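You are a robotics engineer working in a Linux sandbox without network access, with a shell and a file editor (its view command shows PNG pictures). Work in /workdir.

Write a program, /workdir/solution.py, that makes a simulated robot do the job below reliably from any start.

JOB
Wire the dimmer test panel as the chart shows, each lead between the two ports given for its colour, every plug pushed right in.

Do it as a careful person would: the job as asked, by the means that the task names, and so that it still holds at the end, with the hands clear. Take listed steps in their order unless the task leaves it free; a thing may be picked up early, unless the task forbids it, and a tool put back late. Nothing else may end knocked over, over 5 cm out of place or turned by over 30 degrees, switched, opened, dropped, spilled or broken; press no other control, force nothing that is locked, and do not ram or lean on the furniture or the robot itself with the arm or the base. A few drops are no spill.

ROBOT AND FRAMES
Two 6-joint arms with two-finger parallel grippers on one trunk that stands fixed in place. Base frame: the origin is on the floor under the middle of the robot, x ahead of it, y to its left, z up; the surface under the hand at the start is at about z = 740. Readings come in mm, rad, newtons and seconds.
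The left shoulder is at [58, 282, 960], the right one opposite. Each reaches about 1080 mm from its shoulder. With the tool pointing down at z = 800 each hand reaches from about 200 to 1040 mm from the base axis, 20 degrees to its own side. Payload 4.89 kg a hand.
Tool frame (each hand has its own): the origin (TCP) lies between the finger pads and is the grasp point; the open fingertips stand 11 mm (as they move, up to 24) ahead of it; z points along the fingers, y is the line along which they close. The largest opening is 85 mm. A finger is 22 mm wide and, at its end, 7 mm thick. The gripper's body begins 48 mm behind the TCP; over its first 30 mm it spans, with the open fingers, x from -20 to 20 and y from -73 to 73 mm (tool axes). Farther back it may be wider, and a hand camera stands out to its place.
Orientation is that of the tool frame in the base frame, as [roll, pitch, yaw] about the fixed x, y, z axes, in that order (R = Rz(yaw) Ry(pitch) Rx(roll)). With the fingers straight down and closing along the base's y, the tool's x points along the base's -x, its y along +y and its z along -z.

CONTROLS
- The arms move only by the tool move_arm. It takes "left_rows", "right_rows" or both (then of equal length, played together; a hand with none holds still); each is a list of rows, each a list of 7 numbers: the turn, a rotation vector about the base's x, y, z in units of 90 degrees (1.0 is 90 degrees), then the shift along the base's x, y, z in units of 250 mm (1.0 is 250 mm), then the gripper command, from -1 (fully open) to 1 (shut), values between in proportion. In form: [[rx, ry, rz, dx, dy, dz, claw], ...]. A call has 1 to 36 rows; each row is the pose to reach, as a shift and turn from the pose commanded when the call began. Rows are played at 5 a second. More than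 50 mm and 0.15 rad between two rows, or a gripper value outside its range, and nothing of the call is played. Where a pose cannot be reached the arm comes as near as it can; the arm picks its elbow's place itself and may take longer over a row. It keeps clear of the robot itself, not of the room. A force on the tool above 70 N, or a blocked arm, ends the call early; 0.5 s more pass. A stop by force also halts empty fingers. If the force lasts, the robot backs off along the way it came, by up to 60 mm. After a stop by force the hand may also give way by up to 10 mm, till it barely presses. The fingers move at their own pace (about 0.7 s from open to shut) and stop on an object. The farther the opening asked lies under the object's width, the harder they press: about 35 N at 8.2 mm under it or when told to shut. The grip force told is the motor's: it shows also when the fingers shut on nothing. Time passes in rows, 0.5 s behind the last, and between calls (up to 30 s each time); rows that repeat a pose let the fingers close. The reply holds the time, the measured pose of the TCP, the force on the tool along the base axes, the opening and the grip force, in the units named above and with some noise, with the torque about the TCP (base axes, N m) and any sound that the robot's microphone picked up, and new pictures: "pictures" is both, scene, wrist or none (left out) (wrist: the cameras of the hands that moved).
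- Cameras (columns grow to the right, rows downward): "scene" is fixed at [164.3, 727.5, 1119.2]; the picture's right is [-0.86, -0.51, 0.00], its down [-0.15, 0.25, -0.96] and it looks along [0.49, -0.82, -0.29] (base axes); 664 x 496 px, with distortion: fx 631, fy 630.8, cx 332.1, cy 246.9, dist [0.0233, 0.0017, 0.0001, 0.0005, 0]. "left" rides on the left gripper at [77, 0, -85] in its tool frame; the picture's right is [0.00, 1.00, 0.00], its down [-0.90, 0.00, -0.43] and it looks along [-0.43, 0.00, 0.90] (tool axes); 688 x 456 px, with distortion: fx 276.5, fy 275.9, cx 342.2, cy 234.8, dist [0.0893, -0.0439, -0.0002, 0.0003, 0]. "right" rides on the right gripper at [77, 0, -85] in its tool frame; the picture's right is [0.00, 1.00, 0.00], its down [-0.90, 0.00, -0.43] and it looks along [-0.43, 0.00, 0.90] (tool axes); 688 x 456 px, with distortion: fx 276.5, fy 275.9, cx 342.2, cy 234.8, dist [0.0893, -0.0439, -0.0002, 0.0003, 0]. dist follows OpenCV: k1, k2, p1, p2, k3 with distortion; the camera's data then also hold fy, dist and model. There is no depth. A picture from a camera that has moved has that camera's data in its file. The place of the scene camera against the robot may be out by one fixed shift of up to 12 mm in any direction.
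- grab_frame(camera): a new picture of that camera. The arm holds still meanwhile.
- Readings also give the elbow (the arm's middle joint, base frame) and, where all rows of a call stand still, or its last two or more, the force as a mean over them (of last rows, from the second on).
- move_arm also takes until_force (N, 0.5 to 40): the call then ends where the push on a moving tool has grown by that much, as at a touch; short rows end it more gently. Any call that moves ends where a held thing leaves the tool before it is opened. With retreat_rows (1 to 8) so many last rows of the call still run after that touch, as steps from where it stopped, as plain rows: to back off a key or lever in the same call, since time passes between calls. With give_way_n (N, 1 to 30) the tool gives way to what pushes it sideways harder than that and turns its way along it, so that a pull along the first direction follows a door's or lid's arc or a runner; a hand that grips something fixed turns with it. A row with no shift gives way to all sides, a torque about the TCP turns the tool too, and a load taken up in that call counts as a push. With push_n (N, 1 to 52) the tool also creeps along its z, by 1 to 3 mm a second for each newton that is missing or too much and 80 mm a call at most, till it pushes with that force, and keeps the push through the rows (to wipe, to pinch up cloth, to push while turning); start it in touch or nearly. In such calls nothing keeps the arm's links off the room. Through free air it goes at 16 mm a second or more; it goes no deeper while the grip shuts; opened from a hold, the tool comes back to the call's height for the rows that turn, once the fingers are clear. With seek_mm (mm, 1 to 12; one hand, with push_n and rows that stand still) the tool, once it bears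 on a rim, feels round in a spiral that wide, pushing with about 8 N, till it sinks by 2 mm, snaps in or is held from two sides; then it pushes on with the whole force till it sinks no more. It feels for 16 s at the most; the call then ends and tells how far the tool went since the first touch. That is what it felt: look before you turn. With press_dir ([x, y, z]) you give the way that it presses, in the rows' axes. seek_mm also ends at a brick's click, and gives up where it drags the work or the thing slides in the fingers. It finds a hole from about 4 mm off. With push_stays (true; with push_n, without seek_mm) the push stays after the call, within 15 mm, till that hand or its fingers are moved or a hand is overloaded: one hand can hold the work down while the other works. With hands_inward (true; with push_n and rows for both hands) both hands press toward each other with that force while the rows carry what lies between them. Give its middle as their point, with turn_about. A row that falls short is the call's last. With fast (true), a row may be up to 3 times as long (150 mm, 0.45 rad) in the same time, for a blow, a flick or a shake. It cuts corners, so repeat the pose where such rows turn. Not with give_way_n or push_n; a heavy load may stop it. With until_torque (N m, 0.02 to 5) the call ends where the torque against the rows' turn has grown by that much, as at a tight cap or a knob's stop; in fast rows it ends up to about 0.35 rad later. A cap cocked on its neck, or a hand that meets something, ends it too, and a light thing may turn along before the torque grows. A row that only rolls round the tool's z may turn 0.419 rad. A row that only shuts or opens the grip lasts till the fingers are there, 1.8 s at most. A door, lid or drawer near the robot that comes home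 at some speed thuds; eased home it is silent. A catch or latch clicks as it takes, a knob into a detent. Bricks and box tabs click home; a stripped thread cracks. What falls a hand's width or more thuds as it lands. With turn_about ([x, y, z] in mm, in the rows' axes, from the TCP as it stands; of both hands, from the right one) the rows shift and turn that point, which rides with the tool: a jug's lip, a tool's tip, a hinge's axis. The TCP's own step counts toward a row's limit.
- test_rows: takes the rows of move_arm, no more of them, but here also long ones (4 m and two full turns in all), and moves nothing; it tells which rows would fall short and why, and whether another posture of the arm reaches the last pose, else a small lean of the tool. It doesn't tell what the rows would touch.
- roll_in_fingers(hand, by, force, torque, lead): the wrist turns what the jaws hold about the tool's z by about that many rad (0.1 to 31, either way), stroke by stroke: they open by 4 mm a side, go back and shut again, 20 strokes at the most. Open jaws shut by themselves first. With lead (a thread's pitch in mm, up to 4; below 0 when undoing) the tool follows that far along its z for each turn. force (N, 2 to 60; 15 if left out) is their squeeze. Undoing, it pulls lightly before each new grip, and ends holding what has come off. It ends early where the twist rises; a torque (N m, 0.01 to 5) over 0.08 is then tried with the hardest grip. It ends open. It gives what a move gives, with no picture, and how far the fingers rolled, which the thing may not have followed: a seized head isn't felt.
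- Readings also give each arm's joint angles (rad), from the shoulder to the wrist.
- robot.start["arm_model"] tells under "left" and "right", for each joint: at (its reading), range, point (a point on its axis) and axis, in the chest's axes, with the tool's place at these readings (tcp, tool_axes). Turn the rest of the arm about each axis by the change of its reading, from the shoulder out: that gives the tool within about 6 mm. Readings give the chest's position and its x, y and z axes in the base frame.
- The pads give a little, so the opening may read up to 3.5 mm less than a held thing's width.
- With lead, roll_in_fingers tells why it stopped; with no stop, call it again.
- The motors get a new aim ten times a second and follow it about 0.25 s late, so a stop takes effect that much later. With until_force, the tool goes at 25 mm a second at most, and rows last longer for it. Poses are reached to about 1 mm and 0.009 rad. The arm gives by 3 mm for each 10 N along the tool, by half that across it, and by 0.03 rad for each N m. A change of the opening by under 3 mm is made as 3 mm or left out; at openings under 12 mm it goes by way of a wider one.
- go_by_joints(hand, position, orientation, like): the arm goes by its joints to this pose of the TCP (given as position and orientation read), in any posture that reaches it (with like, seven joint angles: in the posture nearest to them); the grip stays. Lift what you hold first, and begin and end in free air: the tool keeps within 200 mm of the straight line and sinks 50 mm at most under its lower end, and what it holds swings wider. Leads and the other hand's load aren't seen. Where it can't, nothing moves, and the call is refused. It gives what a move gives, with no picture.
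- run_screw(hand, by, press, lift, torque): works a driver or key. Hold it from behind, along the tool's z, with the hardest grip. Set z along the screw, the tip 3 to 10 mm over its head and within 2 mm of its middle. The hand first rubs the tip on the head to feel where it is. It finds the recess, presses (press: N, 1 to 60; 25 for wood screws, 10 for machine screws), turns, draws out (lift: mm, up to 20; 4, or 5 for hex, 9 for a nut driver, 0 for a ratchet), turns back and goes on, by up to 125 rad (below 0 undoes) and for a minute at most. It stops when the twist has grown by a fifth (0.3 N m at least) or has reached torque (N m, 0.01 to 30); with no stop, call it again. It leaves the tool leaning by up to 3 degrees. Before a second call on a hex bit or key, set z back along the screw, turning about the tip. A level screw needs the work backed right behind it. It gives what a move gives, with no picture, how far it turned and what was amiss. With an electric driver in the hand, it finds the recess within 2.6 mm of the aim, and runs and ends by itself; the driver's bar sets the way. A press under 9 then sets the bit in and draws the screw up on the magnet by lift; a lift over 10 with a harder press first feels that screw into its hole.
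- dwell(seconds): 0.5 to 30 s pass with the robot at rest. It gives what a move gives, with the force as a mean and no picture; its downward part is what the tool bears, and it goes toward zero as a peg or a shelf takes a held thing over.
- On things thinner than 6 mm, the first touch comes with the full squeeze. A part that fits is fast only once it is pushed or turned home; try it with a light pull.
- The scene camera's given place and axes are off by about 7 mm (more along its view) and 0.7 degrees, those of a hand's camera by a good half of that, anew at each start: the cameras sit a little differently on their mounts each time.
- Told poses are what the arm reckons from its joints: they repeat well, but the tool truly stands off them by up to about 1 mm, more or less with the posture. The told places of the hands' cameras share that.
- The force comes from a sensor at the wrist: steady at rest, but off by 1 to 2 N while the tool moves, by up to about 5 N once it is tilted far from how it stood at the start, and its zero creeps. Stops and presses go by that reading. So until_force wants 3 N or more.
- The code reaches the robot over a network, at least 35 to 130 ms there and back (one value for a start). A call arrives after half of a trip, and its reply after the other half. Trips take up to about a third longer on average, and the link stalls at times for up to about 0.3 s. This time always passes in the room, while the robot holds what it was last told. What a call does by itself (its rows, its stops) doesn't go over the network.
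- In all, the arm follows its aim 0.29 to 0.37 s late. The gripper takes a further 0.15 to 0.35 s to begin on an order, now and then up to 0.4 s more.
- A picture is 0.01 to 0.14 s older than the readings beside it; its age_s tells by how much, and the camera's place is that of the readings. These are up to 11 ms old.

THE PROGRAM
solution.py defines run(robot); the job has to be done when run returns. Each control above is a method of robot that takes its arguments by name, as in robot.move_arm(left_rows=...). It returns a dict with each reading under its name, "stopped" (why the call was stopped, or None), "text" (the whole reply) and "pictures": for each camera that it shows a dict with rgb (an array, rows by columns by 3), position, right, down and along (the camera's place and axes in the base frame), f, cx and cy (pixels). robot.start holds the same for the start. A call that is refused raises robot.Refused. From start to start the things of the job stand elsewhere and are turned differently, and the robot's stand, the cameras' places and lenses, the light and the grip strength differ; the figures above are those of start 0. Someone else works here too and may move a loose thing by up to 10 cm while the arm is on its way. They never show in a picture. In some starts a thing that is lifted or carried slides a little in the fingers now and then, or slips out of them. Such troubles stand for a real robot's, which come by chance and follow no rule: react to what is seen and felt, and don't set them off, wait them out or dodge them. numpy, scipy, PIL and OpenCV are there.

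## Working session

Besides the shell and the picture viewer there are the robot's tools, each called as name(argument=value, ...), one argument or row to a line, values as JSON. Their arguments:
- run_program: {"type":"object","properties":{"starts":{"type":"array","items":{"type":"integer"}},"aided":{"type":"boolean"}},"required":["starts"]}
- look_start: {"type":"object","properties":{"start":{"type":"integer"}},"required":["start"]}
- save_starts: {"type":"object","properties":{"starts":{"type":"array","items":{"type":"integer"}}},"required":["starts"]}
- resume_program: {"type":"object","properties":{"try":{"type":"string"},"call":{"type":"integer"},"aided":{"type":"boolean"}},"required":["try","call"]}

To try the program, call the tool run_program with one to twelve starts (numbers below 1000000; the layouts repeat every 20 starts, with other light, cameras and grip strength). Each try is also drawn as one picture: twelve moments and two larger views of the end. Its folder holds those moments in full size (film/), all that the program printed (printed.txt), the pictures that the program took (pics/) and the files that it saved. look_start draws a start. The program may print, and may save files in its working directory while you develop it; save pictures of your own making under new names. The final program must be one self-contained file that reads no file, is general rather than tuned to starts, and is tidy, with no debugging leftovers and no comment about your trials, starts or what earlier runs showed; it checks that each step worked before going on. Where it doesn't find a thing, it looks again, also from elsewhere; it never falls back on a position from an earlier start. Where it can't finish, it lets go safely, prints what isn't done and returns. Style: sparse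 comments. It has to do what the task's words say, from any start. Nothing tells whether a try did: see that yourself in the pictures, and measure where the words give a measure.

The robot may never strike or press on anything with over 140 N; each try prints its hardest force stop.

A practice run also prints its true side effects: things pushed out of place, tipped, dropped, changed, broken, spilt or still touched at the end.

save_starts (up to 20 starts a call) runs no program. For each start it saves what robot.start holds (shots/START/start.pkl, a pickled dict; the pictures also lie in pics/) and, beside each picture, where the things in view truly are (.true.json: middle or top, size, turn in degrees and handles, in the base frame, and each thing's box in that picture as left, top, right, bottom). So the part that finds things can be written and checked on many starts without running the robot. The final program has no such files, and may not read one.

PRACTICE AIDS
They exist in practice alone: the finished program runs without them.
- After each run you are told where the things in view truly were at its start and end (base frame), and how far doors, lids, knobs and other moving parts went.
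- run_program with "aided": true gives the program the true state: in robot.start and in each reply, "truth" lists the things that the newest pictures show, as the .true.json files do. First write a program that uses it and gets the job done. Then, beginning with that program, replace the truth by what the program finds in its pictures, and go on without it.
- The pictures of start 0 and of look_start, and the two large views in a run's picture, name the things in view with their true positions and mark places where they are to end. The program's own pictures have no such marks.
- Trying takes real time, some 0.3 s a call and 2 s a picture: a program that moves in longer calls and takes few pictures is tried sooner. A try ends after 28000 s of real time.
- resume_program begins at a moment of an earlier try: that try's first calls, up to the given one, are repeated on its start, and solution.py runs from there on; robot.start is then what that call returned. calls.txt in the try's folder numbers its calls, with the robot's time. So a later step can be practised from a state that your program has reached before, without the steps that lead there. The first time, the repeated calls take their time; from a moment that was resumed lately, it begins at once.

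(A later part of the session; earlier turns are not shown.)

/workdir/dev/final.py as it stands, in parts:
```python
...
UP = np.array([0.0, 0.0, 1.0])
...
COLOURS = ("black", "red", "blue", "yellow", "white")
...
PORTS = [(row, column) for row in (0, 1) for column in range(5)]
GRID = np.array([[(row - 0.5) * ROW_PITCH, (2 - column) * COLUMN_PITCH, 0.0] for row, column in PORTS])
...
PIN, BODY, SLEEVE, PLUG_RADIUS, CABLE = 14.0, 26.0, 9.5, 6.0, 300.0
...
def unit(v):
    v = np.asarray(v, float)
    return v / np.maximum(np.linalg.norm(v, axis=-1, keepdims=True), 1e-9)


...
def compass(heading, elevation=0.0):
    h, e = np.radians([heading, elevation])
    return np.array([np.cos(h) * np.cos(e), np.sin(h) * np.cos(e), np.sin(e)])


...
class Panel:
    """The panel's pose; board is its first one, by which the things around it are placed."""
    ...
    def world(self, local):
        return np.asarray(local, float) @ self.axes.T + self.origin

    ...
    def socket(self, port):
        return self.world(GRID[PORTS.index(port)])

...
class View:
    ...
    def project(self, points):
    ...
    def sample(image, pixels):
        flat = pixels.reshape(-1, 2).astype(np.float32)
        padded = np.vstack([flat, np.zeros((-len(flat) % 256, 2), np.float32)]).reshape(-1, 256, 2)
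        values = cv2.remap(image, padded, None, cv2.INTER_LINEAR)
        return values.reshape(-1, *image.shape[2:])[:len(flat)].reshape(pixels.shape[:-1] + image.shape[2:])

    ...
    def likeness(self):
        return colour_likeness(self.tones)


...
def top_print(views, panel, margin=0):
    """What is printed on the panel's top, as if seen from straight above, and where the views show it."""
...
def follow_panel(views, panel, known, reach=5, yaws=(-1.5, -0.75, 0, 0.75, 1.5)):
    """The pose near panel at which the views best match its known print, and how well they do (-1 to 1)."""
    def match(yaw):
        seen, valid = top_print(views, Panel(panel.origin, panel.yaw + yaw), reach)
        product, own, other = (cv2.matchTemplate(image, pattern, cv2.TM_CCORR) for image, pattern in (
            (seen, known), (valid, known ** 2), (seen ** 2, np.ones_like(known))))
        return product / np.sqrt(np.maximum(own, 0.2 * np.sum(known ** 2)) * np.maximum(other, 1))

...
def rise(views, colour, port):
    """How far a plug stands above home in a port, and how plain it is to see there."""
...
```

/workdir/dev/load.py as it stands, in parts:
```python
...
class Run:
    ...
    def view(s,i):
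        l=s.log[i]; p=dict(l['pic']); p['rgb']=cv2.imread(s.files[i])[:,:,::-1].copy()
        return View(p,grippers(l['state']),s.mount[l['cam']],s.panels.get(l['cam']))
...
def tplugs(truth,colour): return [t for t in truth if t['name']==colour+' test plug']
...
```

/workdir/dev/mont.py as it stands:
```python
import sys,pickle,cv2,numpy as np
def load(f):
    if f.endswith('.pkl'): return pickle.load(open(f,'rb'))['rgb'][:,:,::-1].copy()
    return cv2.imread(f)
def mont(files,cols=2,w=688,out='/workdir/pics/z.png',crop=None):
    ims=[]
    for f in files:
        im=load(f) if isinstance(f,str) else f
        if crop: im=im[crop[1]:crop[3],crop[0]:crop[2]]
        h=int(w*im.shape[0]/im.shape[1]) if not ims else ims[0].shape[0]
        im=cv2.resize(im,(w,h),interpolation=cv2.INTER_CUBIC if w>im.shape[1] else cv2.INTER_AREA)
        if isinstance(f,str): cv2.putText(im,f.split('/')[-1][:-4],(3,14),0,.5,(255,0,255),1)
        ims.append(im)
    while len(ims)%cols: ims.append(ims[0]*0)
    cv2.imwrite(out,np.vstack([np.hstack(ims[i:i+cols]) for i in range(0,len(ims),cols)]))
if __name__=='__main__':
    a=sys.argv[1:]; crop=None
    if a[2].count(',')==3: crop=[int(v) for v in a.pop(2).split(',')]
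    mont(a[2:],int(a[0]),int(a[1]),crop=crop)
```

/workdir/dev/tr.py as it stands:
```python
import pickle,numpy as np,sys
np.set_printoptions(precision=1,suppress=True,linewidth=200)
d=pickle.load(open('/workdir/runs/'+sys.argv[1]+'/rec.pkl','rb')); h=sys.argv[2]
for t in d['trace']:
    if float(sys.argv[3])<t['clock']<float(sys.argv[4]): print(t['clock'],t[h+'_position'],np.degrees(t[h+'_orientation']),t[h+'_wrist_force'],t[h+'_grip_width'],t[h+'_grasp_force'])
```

```bash
cd /workdir/dev; cat > zt.py <<'E'
import pickle,numpy as np,sys,glob
d=pickle.load(open('/workdir/runs/'+sys.argv[1]+'/rec.pkl','rb')); last=None
for i,l in enumerate(d['log']):
    if i<int(sys.argv[3]): continue
    T=sorted((t['centre'],t.get('tilt')) for t in l['truth'] or [] if t['name']==sys.argv[2]+' test plug')
    if T and T!=last: print(i,round(l['state']['clock']),l['cam'][0],l['by'][0],T)
    last=T or last
E
python3 zt.py 012_start19 blue 45 | cut -c1-120 | head -30; python3 zt.py 012_start19 black 83 | cut -c1-120; grep -A14 "lane(right,(0,4))" ../runs/012_start19/log.txt | head -24 | cut -c1-140
```

```text
45 367 l measure [([662.0, -208.0, 757.0], 90), ([706.0, -208.0, 757.0], 90)]
51 438 l measure [([428.0, -195.0, 748.0], 71), ([490.0, -86.0, 802.0], 27)]
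52 474 r plug_in [([524.0, -139.0, 763.0], 57), ([621.0, -61.0, 791.0], 0)]
53 495 r plug_in [([524.0, -137.0, 763.0], 57), ([621.0, -61.0, 791.0], 0)]
58 532 l measure [([491.0, -136.0, 802.0], 29), ([621.0, -61.0, 791.0], 0)]
59 558 r plug_in [([575.0, -125.0, 791.0], 1), ([621.0, -61.0, 791.0], 0)]
65 636 l plug_in [([575.0, -125.0, 791.0], 0), ([621.0, -61.0, 791.0], 0)]
78 800 l plug_in [([575.0, -126.0, 791.0], 0), ([621.0, -61.0, 791.0], 0)]
96 939 r press_again [([575.0, -128.0, 793.0], 71), ([621.0, -61.0, 791.0], 0)]
97 971 l press_again [([574.0, -128.0, 793.0], 71), ([621.0, -61.0, 791.0], 0)]
83 843 l pick [([456.0, 146.0, 753.0], 57), ([575.0, 66.0, 791.0], 0)]
84 858 r measure [([491.0, 161.0, 803.0], 27), ([575.0, 66.0, 791.0], 0)]
85 886 l plug_in [([575.0, 66.0, 791.0], 0), ([621.0, 131.0, 795.0], 1)]
97 971 l press_again [([575.0, 66.0, 791.0], 0), ([618.0, 133.0, 803.0], 13)]
521s c247-247 p58-58 lane(right,(0,4)) -> 179.9
526s c247-248 p58-58 carry(right,blue,[ 489.7 -126.   784.3]) -> None
537s c248-252 p58-59 measure(right,blue,(0,4)) -> None
   held [19.4  0.  39.6] 51.5 [ 491.  -136.1  803.2] h102 t28 s0.72 err[-0.  -0.1  1.2] T29
      p [555.9, -125.8, 822.2] [1.4, -2.0, -0.1] 11.5
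      p [555.6, -125.7, 819.9] [2.3, -1.8, 1.8] 11.5
549s c256-258 p59-59 press(right,[19.4  0.  39.6],-3.2,10,-0.8) -> (-4.1,2.6)
      p [555.7, -125.7, 815.8] [1.8, -2.0, 7.3] 11.5
   [heard: snap] 551.9
      p [555.5, -125.8, 811.5] [2.3, -2.8, 10.0] 11.5
      p [555.4, -125.7, 811.2] [2.0, -2.4, 21.4] 11.5
553s c258-261 p59-59 press(right,[19.4  0.  39.6],-15.7,21,-0.8) -> (-12.4,22.2)
553s c252-261 p59-59 insert(right,(0,4),179.9,((0,0))) -> False
558s c247-264 p58-60 plug_in(right,blue,(0,4)) -> None
574s c272-272 p63-63 spot(views,white,[601.8 220.3 758.4],(140,140)) -> 2
--
917s c440-440 p96-96 lane(right,(0,4)) -> 179.9
      p [564.9, -126.6, 842.2] [2.5, -2.3, -1.2] 7.6
      p [565.1, -126.5, 836.8] [2.1, -2.1, -1.4] 7.6
      p [565.6, -126.1, 829.5] [2.0, -1.2, -0.9] 11.5
933s c445-448 p96-96 press(right,[11.   0.  24.2],22.3,26,-0.1) -> (20.4,-0.8)
   [heard: pop] 935.2
937s c442-450 p96-96 push_home(right,(0,4),179.9) -> False
939s c440-452 p96-97 press_again((0,4)) -> None
```

```bash
cd /workdir/dev; python3 tr.py 012_start19 left 945 972 | cut -c1-100; python3 tr.py 012_start19 right 920 940| cut -c1-100; grep -h "^      p" ../runs/0{09,12}*/log.txt | awk '$NF<11 || $NF>13{print $NF}' | sort -n | uniq -c | tr '\n' ';'; grep -E " 9[23][0-9]\.[0-9] s" ../runs/012_start19/calls.txt | tr '\n' ';'
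```

```text
946.5 [450.1, 399.5, 1050.8] [180.    0.  179.9] [0.7, -1.2, 0.2] 22.1 0.1
950.9 [606.7, 215.1, 872.8] [-179.8   45.2  100.1] [1.7, -2.7, -1.2] 22.1 0.0
954.3 [619.8, 138.8, 851.8] [-179.8   45.2  100.1] [1.6, -1.8, -1.0] 22.1 0.1
955.8 [619.8, 138.9, 851.8] [-179.8   45.2  100.1] [1.6, -2.0, -1.0] 8.1 0.1
957.6 [620.0, 138.6, 849.7] [-179.8   45.2  100.1] [1.5, -2.2, -1.2] 8.1 0.0
959.1 [620.0, 138.9, 843.5] [-179.8   45.2  100.1] [1.8, -2.7, -0.8] 8.1 0.1
961.4 [620.2, 138.8, 836.9] [-179.7   45.2  100.1] [1.8, -3.1, -1.2] 12.0 14.1
963.0 [620.8, 139.2, 836.4] [179.8  45.7  99.7] [1.0, -3.0, 9.7] 11.5 19.7
964.5 [620.6, 138.9, 831.5] [179.7  45.8  99.6] [1.1, -3.1, 13.0] 11.5 19.1
966.7 [619.9, 138.9, 848.3] [-180.    45.2   99.9] [1.9, -3.3, -1.3] 11.5 18.5
968.2 [619.9, 138.9, 848.3] [-180.    45.2   99.9] [1.7, -3.0, -1.2] 21.6 0.0
970.6 [607.3, 210.4, 888.2] [-180.    45.2   99.9] [1.6, -3.7, -0.8] 21.6 0.1
921.3 [487.9, -126.2, 872.2] [-180.    44.8  179.9] [2.3, -1.1, -0.6] 22.1 0.1
924.6 [565.5, -126.6, 850.7] [-180.    44.7  179.9] [2.7, -1.9, -1.3] 22.1 0.1
926.2 [565.5, -126.6, 850.8] [-180.    44.8  179.9] [2.5, -1.8, -1.3] 7.6 0.0
928.0 [565.3, -126.7, 848.0] [-180.    44.8  179.9] [2.8, -2.2, -0.1] 7.6 0.0
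929.5 [564.9, -126.6, 842.2] [-180.    44.7  179.9] [2.5, -2.3, -1.2] 7.6 0.0
931.1 [565.1, -126.5, 836.8] [-180.    44.8  179.9] [2.1, -2.1, -1.4] 7.6 0.0
933.3 [565.6, -126.1, 829.5] [-179.8   45.1  179.9] [2.0, -1.2, -0.9] 11.5 15.1
935.2 [565.6, -126.5, 847.0] [179.8  45.2 179.7] [2.3, -1.1, -1.4] 11.5 16.5
937.0 [565.6, -126.5, 847.0] [179.8  45.2 179.7] [2.6, -1.1, -1.2] 21.6 0.1
939.4 [492.7, -125.8, 886.8] [-179.9   44.9  179.9] [2.5, -1.7, -1.4] 21.6 0.0
      3 3.2;      1 3.3;      1 5.2;      2 5.6;     12 5.9;     27 6.0;     14 6.4;      5 6.5;      7 6.7;     16 6.8;      9 6.9;      3 7.0;     10 7.1;      3 7.3;      5 7.5;     18 7.6;      3 7.8;      1 8.0;      7 8.1;442 921.3 s move_arm;443 924.6 s move_arm;444 926.2 s move_arm;445 928.0 s move_arm;446 929.5 s move_arm;447 931.1 s move_arm;448 933.3 s move_arm;449 935.2 s move_arm;450 937.0 s move_arm;451 939.4 s move_arm;452 939.4 s grab_frame;
```

```bash
cd /workdir/dev; cat > h2.py <<'E'
exec(open('load.py').read())
np.set_printoptions(precision=1)
W={(0,1):'black',(1,0):'black',(0,0):'red',(1,2):'red',(0,4):'blue',(1,3):'blue',(0,2):'yellow',(1,4):'yellow',(0,3):'white',(1,1):'white'}
def true_rise(R,idx,port):
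    s=R.panel.socket(port)
    for i in idx:
        T=[t for t in tplugs(R.log[i]['truth'] or [],W[port]) if np.linalg.norm((t['centre']-s)[:2])<8]
        if T: return (T[0]['centre'][2]-791) if T[0].get('tilt',0)<6 else 99
def cases(pat='012*'):
    for name in sorted(glob.glob('/workdir/runs/'+pat)):
        R=Run(os.path.basename(name)); R.panels={n['hand']:Panel(n['origin'],n['yaw']) for n in R.notes[::-1] if n['kind']=='cal'}; prev=0
        for n in R.notes:
            if n['kind'] in('plug_in','press_again'):
                i=n['n']-1
                while R.log[i]['by'][0]==n['kind']:
                    yield R,'near',[i],n['port']
                    i-=1
                    if n['kind']=='press_again': break
            if n['kind']=='inspect':
                idx=[i for i in range(n['n']-10,n['n']) if R.log[i]['by'][0]=='inspect']
                for port in PORTS: yield R,'insp',idx,port
if __name__=='__main__':
    res={}; cache={}
    for R,kind,idx,port in cases():
        if (R.dir,idx[0]) not in cache: cache={(R.dir,idx[0]):[R.view(i) for i in idx]}
        views=cache[R.dir,idx[0]]; z=true_rise(R,idx+[idx[-1]+1][:len(R.log)-idx[-1]-1]+list(range(idx[0]-1,0,-1)),port); h,c=rise(views,W[port],port)
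        res.setdefault((kind,W[port],port),[]).append(f"{z:.0f}:{h:.1f}/{c:.2f}")
    for k,v in sorted(res.items()): print(*k,' '.join(v))
E
python3 h2.py; cat > e9.py <<'E'
exec(open('load.py').read())
R=Run('012_start10')
ims=[cv2.imread(R.files[i])[::-1,::-1] for i in range(83,93)]+[cv2.imread(R.files[i])[::-1,::-1] for i in (82,76)]
cv2.imwrite('/tmp/a.png',cv2.resize(np.vstack([np.hstack(ims[k:k+3]) for k in (0,3,6,9)]),None,fx=.75,fy=.75,interpolation=cv2.INTER_AREA))
E
python3 e9.py
```

```text
insp black (0, 1) 0:-0.5/0.91 0:-0.5/0.90 0:-0.8/0.93 0:-0.8/0.92 0:-0.5/0.93 0:-0.5/0.93 0:-0.5/0.92
insp black (1, 0) 0:-1.2/0.92 0:-1.2/0.92 0:-2.5/0.92 0:-1.2/0.92 4:-0.2/0.90 99:-0.2/0.68 0:-1.2/0.93
insp blue (0, 4) 0:-0.2/0.93 0:-0.2/0.93 0:-0.8/0.93 0:-0.8/0.94 0:-0.5/0.94 99:0.5/0.55 0:-0.8/0.93
insp blue (1, 3) 0:-0.5/0.90 0:-0.5/0.90 0:-0.8/0.92 0:-0.8/0.92 0:-0.8/0.91 0:-0.8/0.91 0:-0.8/0.92
insp red (0, 0) 0:-0.5/0.94 0:-0.5/0.94 0:-1.5/0.94 0:-1.5/0.94 0:-0.2/0.93 0:-0.2/0.93 0:-0.5/0.94
insp red (1, 2) 0:-0.5/0.91 0:-0.5/0.91 0:-0.8/0.93 0:-0.8/0.93 0:-0.5/0.92 0:-0.5/0.93 0:-0.8/0.93
insp white (0, 3) 0:2.0/0.44 0:1.8/0.43 0:0.2/0.50 0:0.2/0.50 0:1.0/0.49 0:0.2/0.51 0:0.5/0.48
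insp white (1, 1) 0:-0.8/0.69 0:-0.8/0.69 4:3.2/0.69 0:-0.8/0.64 0:1.2/0.59 0:1.5/0.61 0:-0.8/0.66
insp yellow (0, 2) 4:4.0/0.93 0:-0.5/0.93 0:-1.5/0.94 0:-0.2/0.93 0:-0.2/0.93 0:-0.2/0.94 0:-1.2/0.93
insp yellow (1, 4) 0:-0.5/0.92 0:-0.5/0.93 0:-0.2/0.94 0:-0.2/0.94 0:0.2/0.94 0:0.5/0.94 0:-0.8/0.94
near black (0, 1) 0:-0.8/0.70 0:-1.0/0.69 0:-0.2/0.87 4:4.0/0.62 0:-1.0/0.68
near black (1, 0) 0:-1.0/0.72 0:-1.0/0.76 4:0.0/0.74 99:-0.2/0.35 0:-0.5/0.80
near blue (0, 4) 0:-0.5/0.91 0:-1.0/0.87 0:-0.2/0.94 99:8.0/0.20 0:-0.2/0.92
near blue (1, 3) 0:-0.8/0.91 4:4.5/0.90 0:-1.0/0.82 0:-1.2/0.93 0:-0.8/0.93 0:-0.5/0.91
near red (0, 0) 0:-0.5/0.91 0:-1.0/0.93 0:-0.5/0.93 0:-0.5/0.92
near red (1, 2) 0:-0.8/0.93 0:-1.0/0.93 0:-0.2/0.92 0:-0.5/0.93
near white (0, 3) 0:-1.0/0.32 0:0.0/0.33 5:3.5/0.42 0:0.8/0.29 0:4.5/0.29 0:-1.0/0.31
near white (1, 1) 0:-1.2/0.49 4:2.5/0.58 0:-0.5/0.39 0:-1.8/0.48 0:-1.8/0.48
near yellow (0, 2) 4:3.2/0.92 0:-0.2/0.92 0:-1.2/0.92 0:-1.0/0.94 0:-0.2/0.91
near yellow (1, 4) 0:-0.8/0.93 0:-1.2/0.92 0:0.8/0.87 4:3.2/0.89 0:-1.0/0.93
```

View /tmp/a.png

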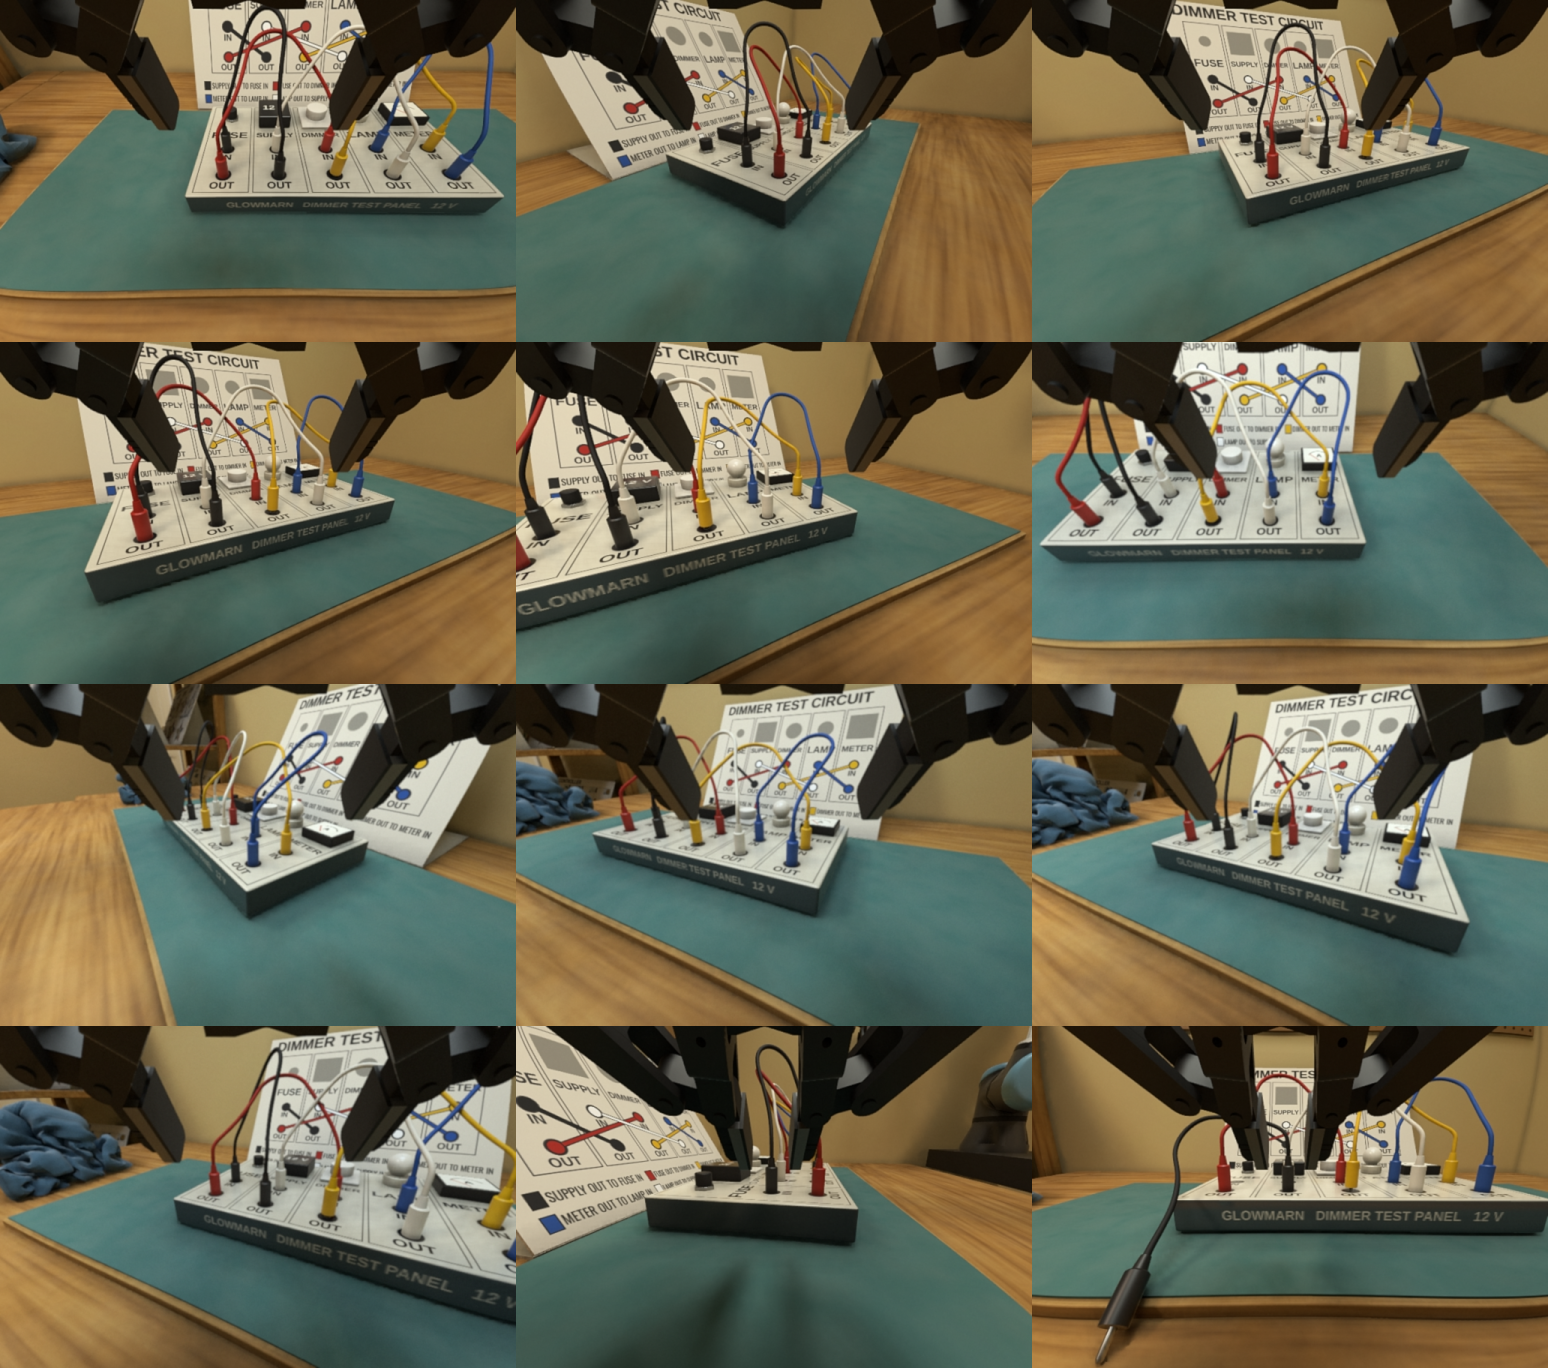

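```bash
cd /workdir/dev; cat > h3.py <<'E'
exec(open('h2.py').read().split("if __name__")[0])
def patch(v,port,zoom=4):
    s=v.panel.socket(port); across=unit(np.cross(s-v.position,UP))
    z,x=np.meshgrid(np.arange(44,-10,-1/zoom),np.arange(-14,14,1/zoom),indexing='ij')
    im=np.clip(v.sample(v.rgb,v.project(s+z[...,None]*UP+x[...,None]*across))*1.25,0,255).astype(np.uint8)[:,:,::-1].copy()
    for h in (0,26): im[int((44-h)*zoom),:12]=(0,255,0)
    return im
rows=[]
for name,first,port in (('012_start19',86,(1,0)),('012_start10',83,(1,0)),('012_start17',100,(1,1)),('012_start17',111,(1,1)),('012_start10',83,(0,3))):
    R=Run(name); rows.append(np.hstack([patch(R.view(i),port) for i in range(first,first+10)]))
cv2.imwrite('/tmp/a.png',np.vstack(rows))
E
python3 h3.py
```

```text
(no output)
```

View /tmp/a.png

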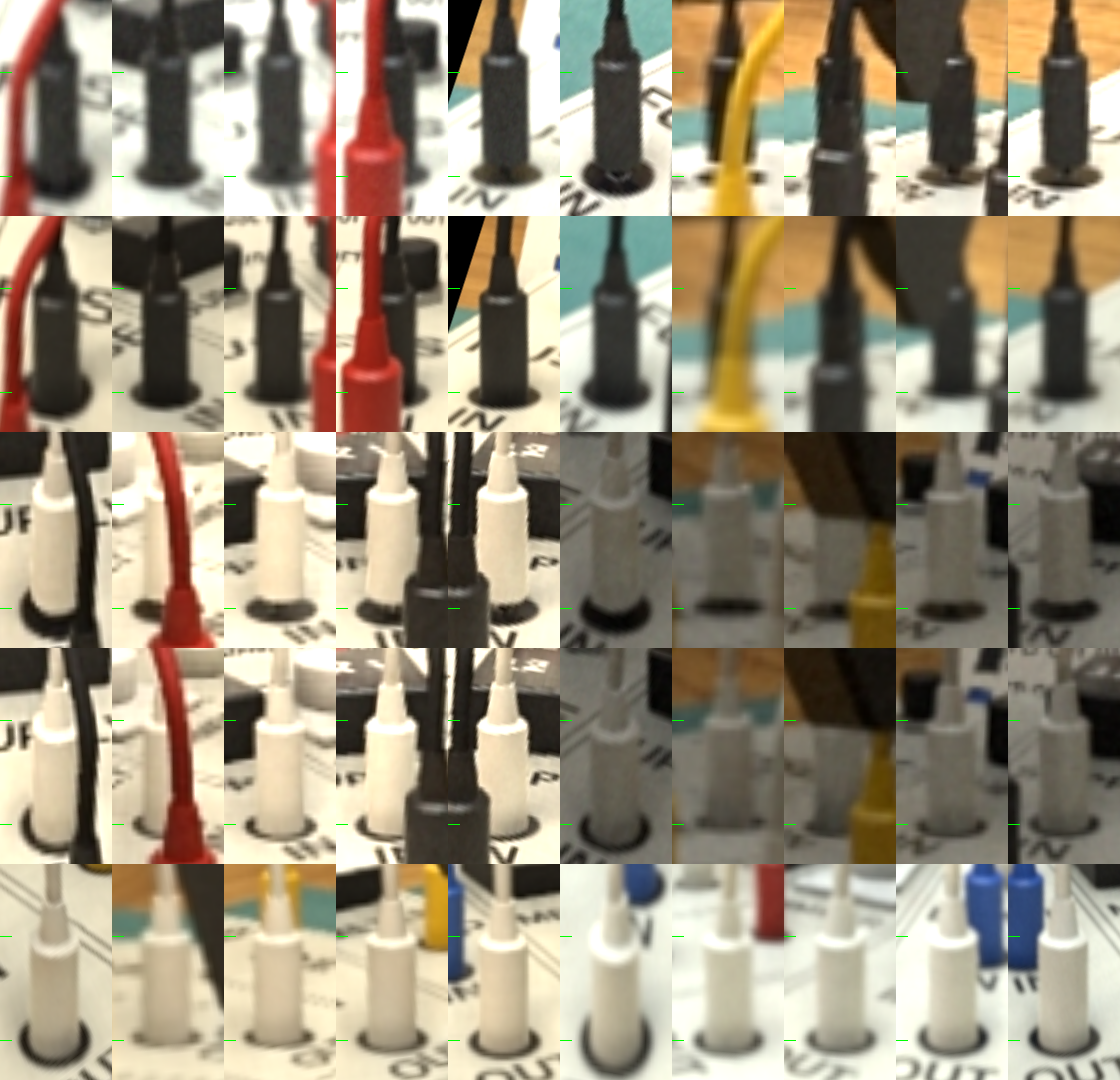

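```bash
cd /workdir/dev; cat > h4.py <<'E'
exec(open('h2.py').read().split("if __name__")[0])
H=np.arange(-3,9,0.25)
def feats(view,port):
    socket=view.panel.socket(port); dx,dy,_=view.position-socket; facing=np.degrees(np.arctan2(dy,dx))
    out=[]
    for level,angles,r in ((0,(-35,0,35),6),(BODY,(-125,125),6),(BODY,(-30,0,30),6)):
        rim=np.array([r*compass(facing+a) for a in angles])
        pts=socket+rim+(level+H[:,None,None]+np.array([1,-1])[:,None,None,None])*UP
        px=view.project(pts); above,below=view.sample(view.rgb,px); ok=view.sample(view.clear,px).min((0,1))>.99
        d=(above-below)/(view.sample(view.rgb,px).mean()+30)
        e=np.linalg.norm(d,axis=-1) if len(angles)==2 else np.maximum(d.max(-1),0)
        out.append((np.sqrt(e+.01)*ok).mean(1)*250/np.linalg.norm(view.position-socket))
    return np.array(out)
def shares(views,colour,port):
    heights=np.array([(2,3.5,5),(14,18,22)]); o=[]
    for view in views:
        px=view.project(view.panel.socket(port)+heights[...,None]*UP)
        if view.sample(view.clear,px).min()>.99: o.append(view.sample(view.likeness[colour],px).mean(1).min())
    return o
if __name__=='__main__':
    res={}; cache={}; D=[]
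    for R,kind,idx,port in cases(sys.argv[1]):
        if (R.dir,idx[0]) not in cache: cache={(R.dir,idx[0]):[R.view(i) for i in idx]}
        views=cache[R.dir,idx[0]]; z=true_rise(R,idx+[idx[-1]+1][:len(R.log)-idx[-1]-1]+list(range(idx[0]-1,0,-1)),port)
        D.append(dict(kind=kind,port=port,colour=W[port],z=z,F=sum(feats(v,port) for v in views),sh=shares(views,W[port],port)))
    pickle.dump(D,open('hf.pkl','wb'))
    for kind in ('insp','near'):
      for c in COLOURS:
        for lab,sel in (('home',lambda z:z<1),('proud',lambda z:1<z<9)):
            d=[x for x in D if x['kind']==kind and x['colour']==c and sel(x['z'])]
            if d:
                e=np.array([[H[np.argmax(f)]-x['z'] for f in (*x['F'],x['F'].sum(0))] for x in d]); print(kind,c,lab,len(d),'min',e.min(0),'max',e.max(0),'share',np.min([np.median(x['sh'] or [-1]) for x in d]).round(2))
    for x in D:
        if x['z']>9: print(x['kind'],x['colour'],np.round(x['sh'],1),H[np.argmax(x['F'].sum(0))])
E
python3 h4.py '012*'
```

```text
insp black home 12 min [-3.  -1.2 -1.8 -1.8] max [ 5.5 -0.8 -1.2 -1. ] share 1.0
insp black proud 1 min [ 1.  -0.2 -0.8 -0.8] max [ 1.  -0.2 -0.8 -0.8] share 1.0
insp red home 14 min [ 0.2 -1.2 -1.8 -1.5] max [ 5.8 -0.2 -1.  -0.8] share 1.0
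insp blue home 13 min [ 0.8 -1.2 -1.5 -1.2] max [ 2.5 -0.2 -0.8 -0.2] share 1.0
insp yellow home 13 min [ 0.2 -1.  -1.5 -1. ] max [ 1.5  0.2 -0.8  0. ] share 1.0
insp yellow proud 1 min [ 0.2  0.2 -0.5 -0.2] max [ 0.2  0.2 -0.5 -0.2] share 1.0
insp white home 13 min [ 0.2 -3.  -1.5 -0.8] max [ 1.5  0.5 -1.   0. ] share 1.0
insp white proud 1 min [-0.5 -0.5 -1.5 -1. ] max [-0.5 -0.5 -1.5 -1. ] share 0.96
near black home 7 min [-2.8 -1.  -1.8 -1.2] max [4.  7.2 6.5 7.2] share 1.0
near black proud 2 min [-1.5 -0.8 -1.5 -1.2] max [-0.8  4.8 -0.8  4.8] share 1.0
near red home 8 min [-2.2 -1.  -2.  -1.8] max [2.5 4.8 6.2 5. ] share 1.0
near blue home 9 min [-2.5 -2.  -2.  -2.2] max [ 2.5  8.8 -0.8  0. ] share 1.0
near blue proud 1 min [-0.2  0.  -1.  -0.8] max [-0.2  0.  -1.  -0.8] share 0.65
near yellow home 8 min [-2.2 -2.  -2.2 -2.5] max [ 3.8  8.2 -0.5  8.2] share 1.0
near yellow proud 2 min [-0.5 -1.  -1.5 -1.2] max [-0.2  2.2 -1.2 -1. ] share 0.72
near white home 9 min [-3.  -2.  -2.  -2.5] max [ 4.   2.8 -1.   3. ] share 0.0
near white proud 2 min [-1.5 -3.  -2.2 -2.5] max [-1.  -0.5 -2.  -1.8] share 0.66
near blue [0.5] 8.75
near black [1.] 7.75
insp blue [0.7 0.5 0.6 0.9 1.  0.  0.1 0.8 1. ] 8.75
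insp black [1.  1.  1.  0.  0.6 1.  0.  0.9 0.6] 6.0
```

```bash
cd /workdir/dev; cat > p2.py <<'E'
exec(open('load.py').read())
np.set_printoptions(precision=1)
for name in sorted(glob.glob('/workdir/runs/'+sys.argv[1])):
    R=Run(os.path.basename(name)); R.panels={n['hand']:Panel(n['origin'],n['yaw']) for n in R.notes[::-1] if n['kind']=='cal'}
    known=top_print([R.view(i) for i in range(1,7)],R.panels['left'])[0]; out=[]
    for i,l in enumerate(R.log):
        if l['by'][0]=='measure' or l['by'][0]=='look_around' and R.log[i-1]['by'][0]!='look_around' and l['by'][1]=='locate':
            views=[R.view(k) for k in range(i,i+(1 if l['by'][0]=='measure' else 3))]; P=views[0].panel
            Q,sc=follow_panel(views,P,known); d=np.linalg.norm(Q.world(GRID)-P.world(GRID),axis=1)
            if sc<.6 or d.max()>1.5: out.append(f"{l['by'][0][0]}{i} {sc:.2f} {d.min():.1f}-{d.max():.1f} c{top_print(views,P)[1].mean():.2f}")
    print(name[-8:],' | '.join(out))
E
python3 p2.py '012*'
```

```text
_start10 m26 0.72 2.2-2.3 c0.99 | l46 0.57 0.1-0.9 c0.95 | m50 0.85 1.7-2.0 c0.68 | m57 0.82 1.8-2.1 c0.53 | l77 0.60 0.7-1.1 c1.00
_start17 m32 0.75 1.7-2.3 c0.90 | m38 0.56 2.8-3.4 c1.00 | l51 0.62 1.1-3.1 c0.95 | m79 0.53 1.5-2.3 c0.99 | m86 0.69 1.1-1.8 c0.72 | l88 0.60 0.2-0.5 c0.96 | m92 0.67 1.4-1.7 c0.72 | l94 0.58 0.2-0.5 c1.00
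_start19 m45 0.77 1.5-1.6 c0.89 | m58 0.78 1.4-2.0 c0.53 | l73 0.59 0.7-1.0 c0.93 | l80 0.56 0.9-1.1 c1.00
2_start3 m26 0.67 1.6-1.8 c0.98 | m38 0.66 1.7-2.0 c0.98 | l61 0.59 0.4-0.6 c0.98 | l73 0.59 0.6-0.8 c0.90 | l79 0.56 0.7-1.0 c1.00
```

```bash
cd /workdir/runs; python3 - <<'E'
import re,glob,numpy as np
T,F={},{}
for f in glob.glob('0{07,09,12}*'.replace('{07,09,12}','[01][792]')+'/log.txt'):
    for l in open(f):
        m=re.match(r'\s+(black|red|blue|yellow|white) .* s([\d.]+) err\[(.*)\]',l)
        if m:
            e=np.linalg.norm([float(x) for x in m[3].split()]); (T if e<8 else F).setdefault(m[1],[]).append(float(m[2]))
for c in T: print(c,len(T[c]),np.sort(T[c])[:8],'| false',np.unique(F.get(c,[]))[::-1][:10])
E
```

```text
black 75 [0.75 0.75 0.76 0.77 0.78 0.78 0.8  0.82] | false [0.89 0.85 0.84 0.83 0.82 0.81 0.8  0.79 0.78 0.77]
yellow 58 [0.96 0.97 0.97 0.97 0.98 0.98 0.98 0.98] | false []
white 50 [0.97 0.98 0.98 0.99 0.99 0.99 0.99 0.99] | false [0.72]
red 51 [1.01 1.02 1.02 1.02 1.02 1.02 1.02 1.02] | false [0.74]
blue 50 [0.93 0.93 0.95 0.95 1.   1.   1.   1.  ] | false []
```

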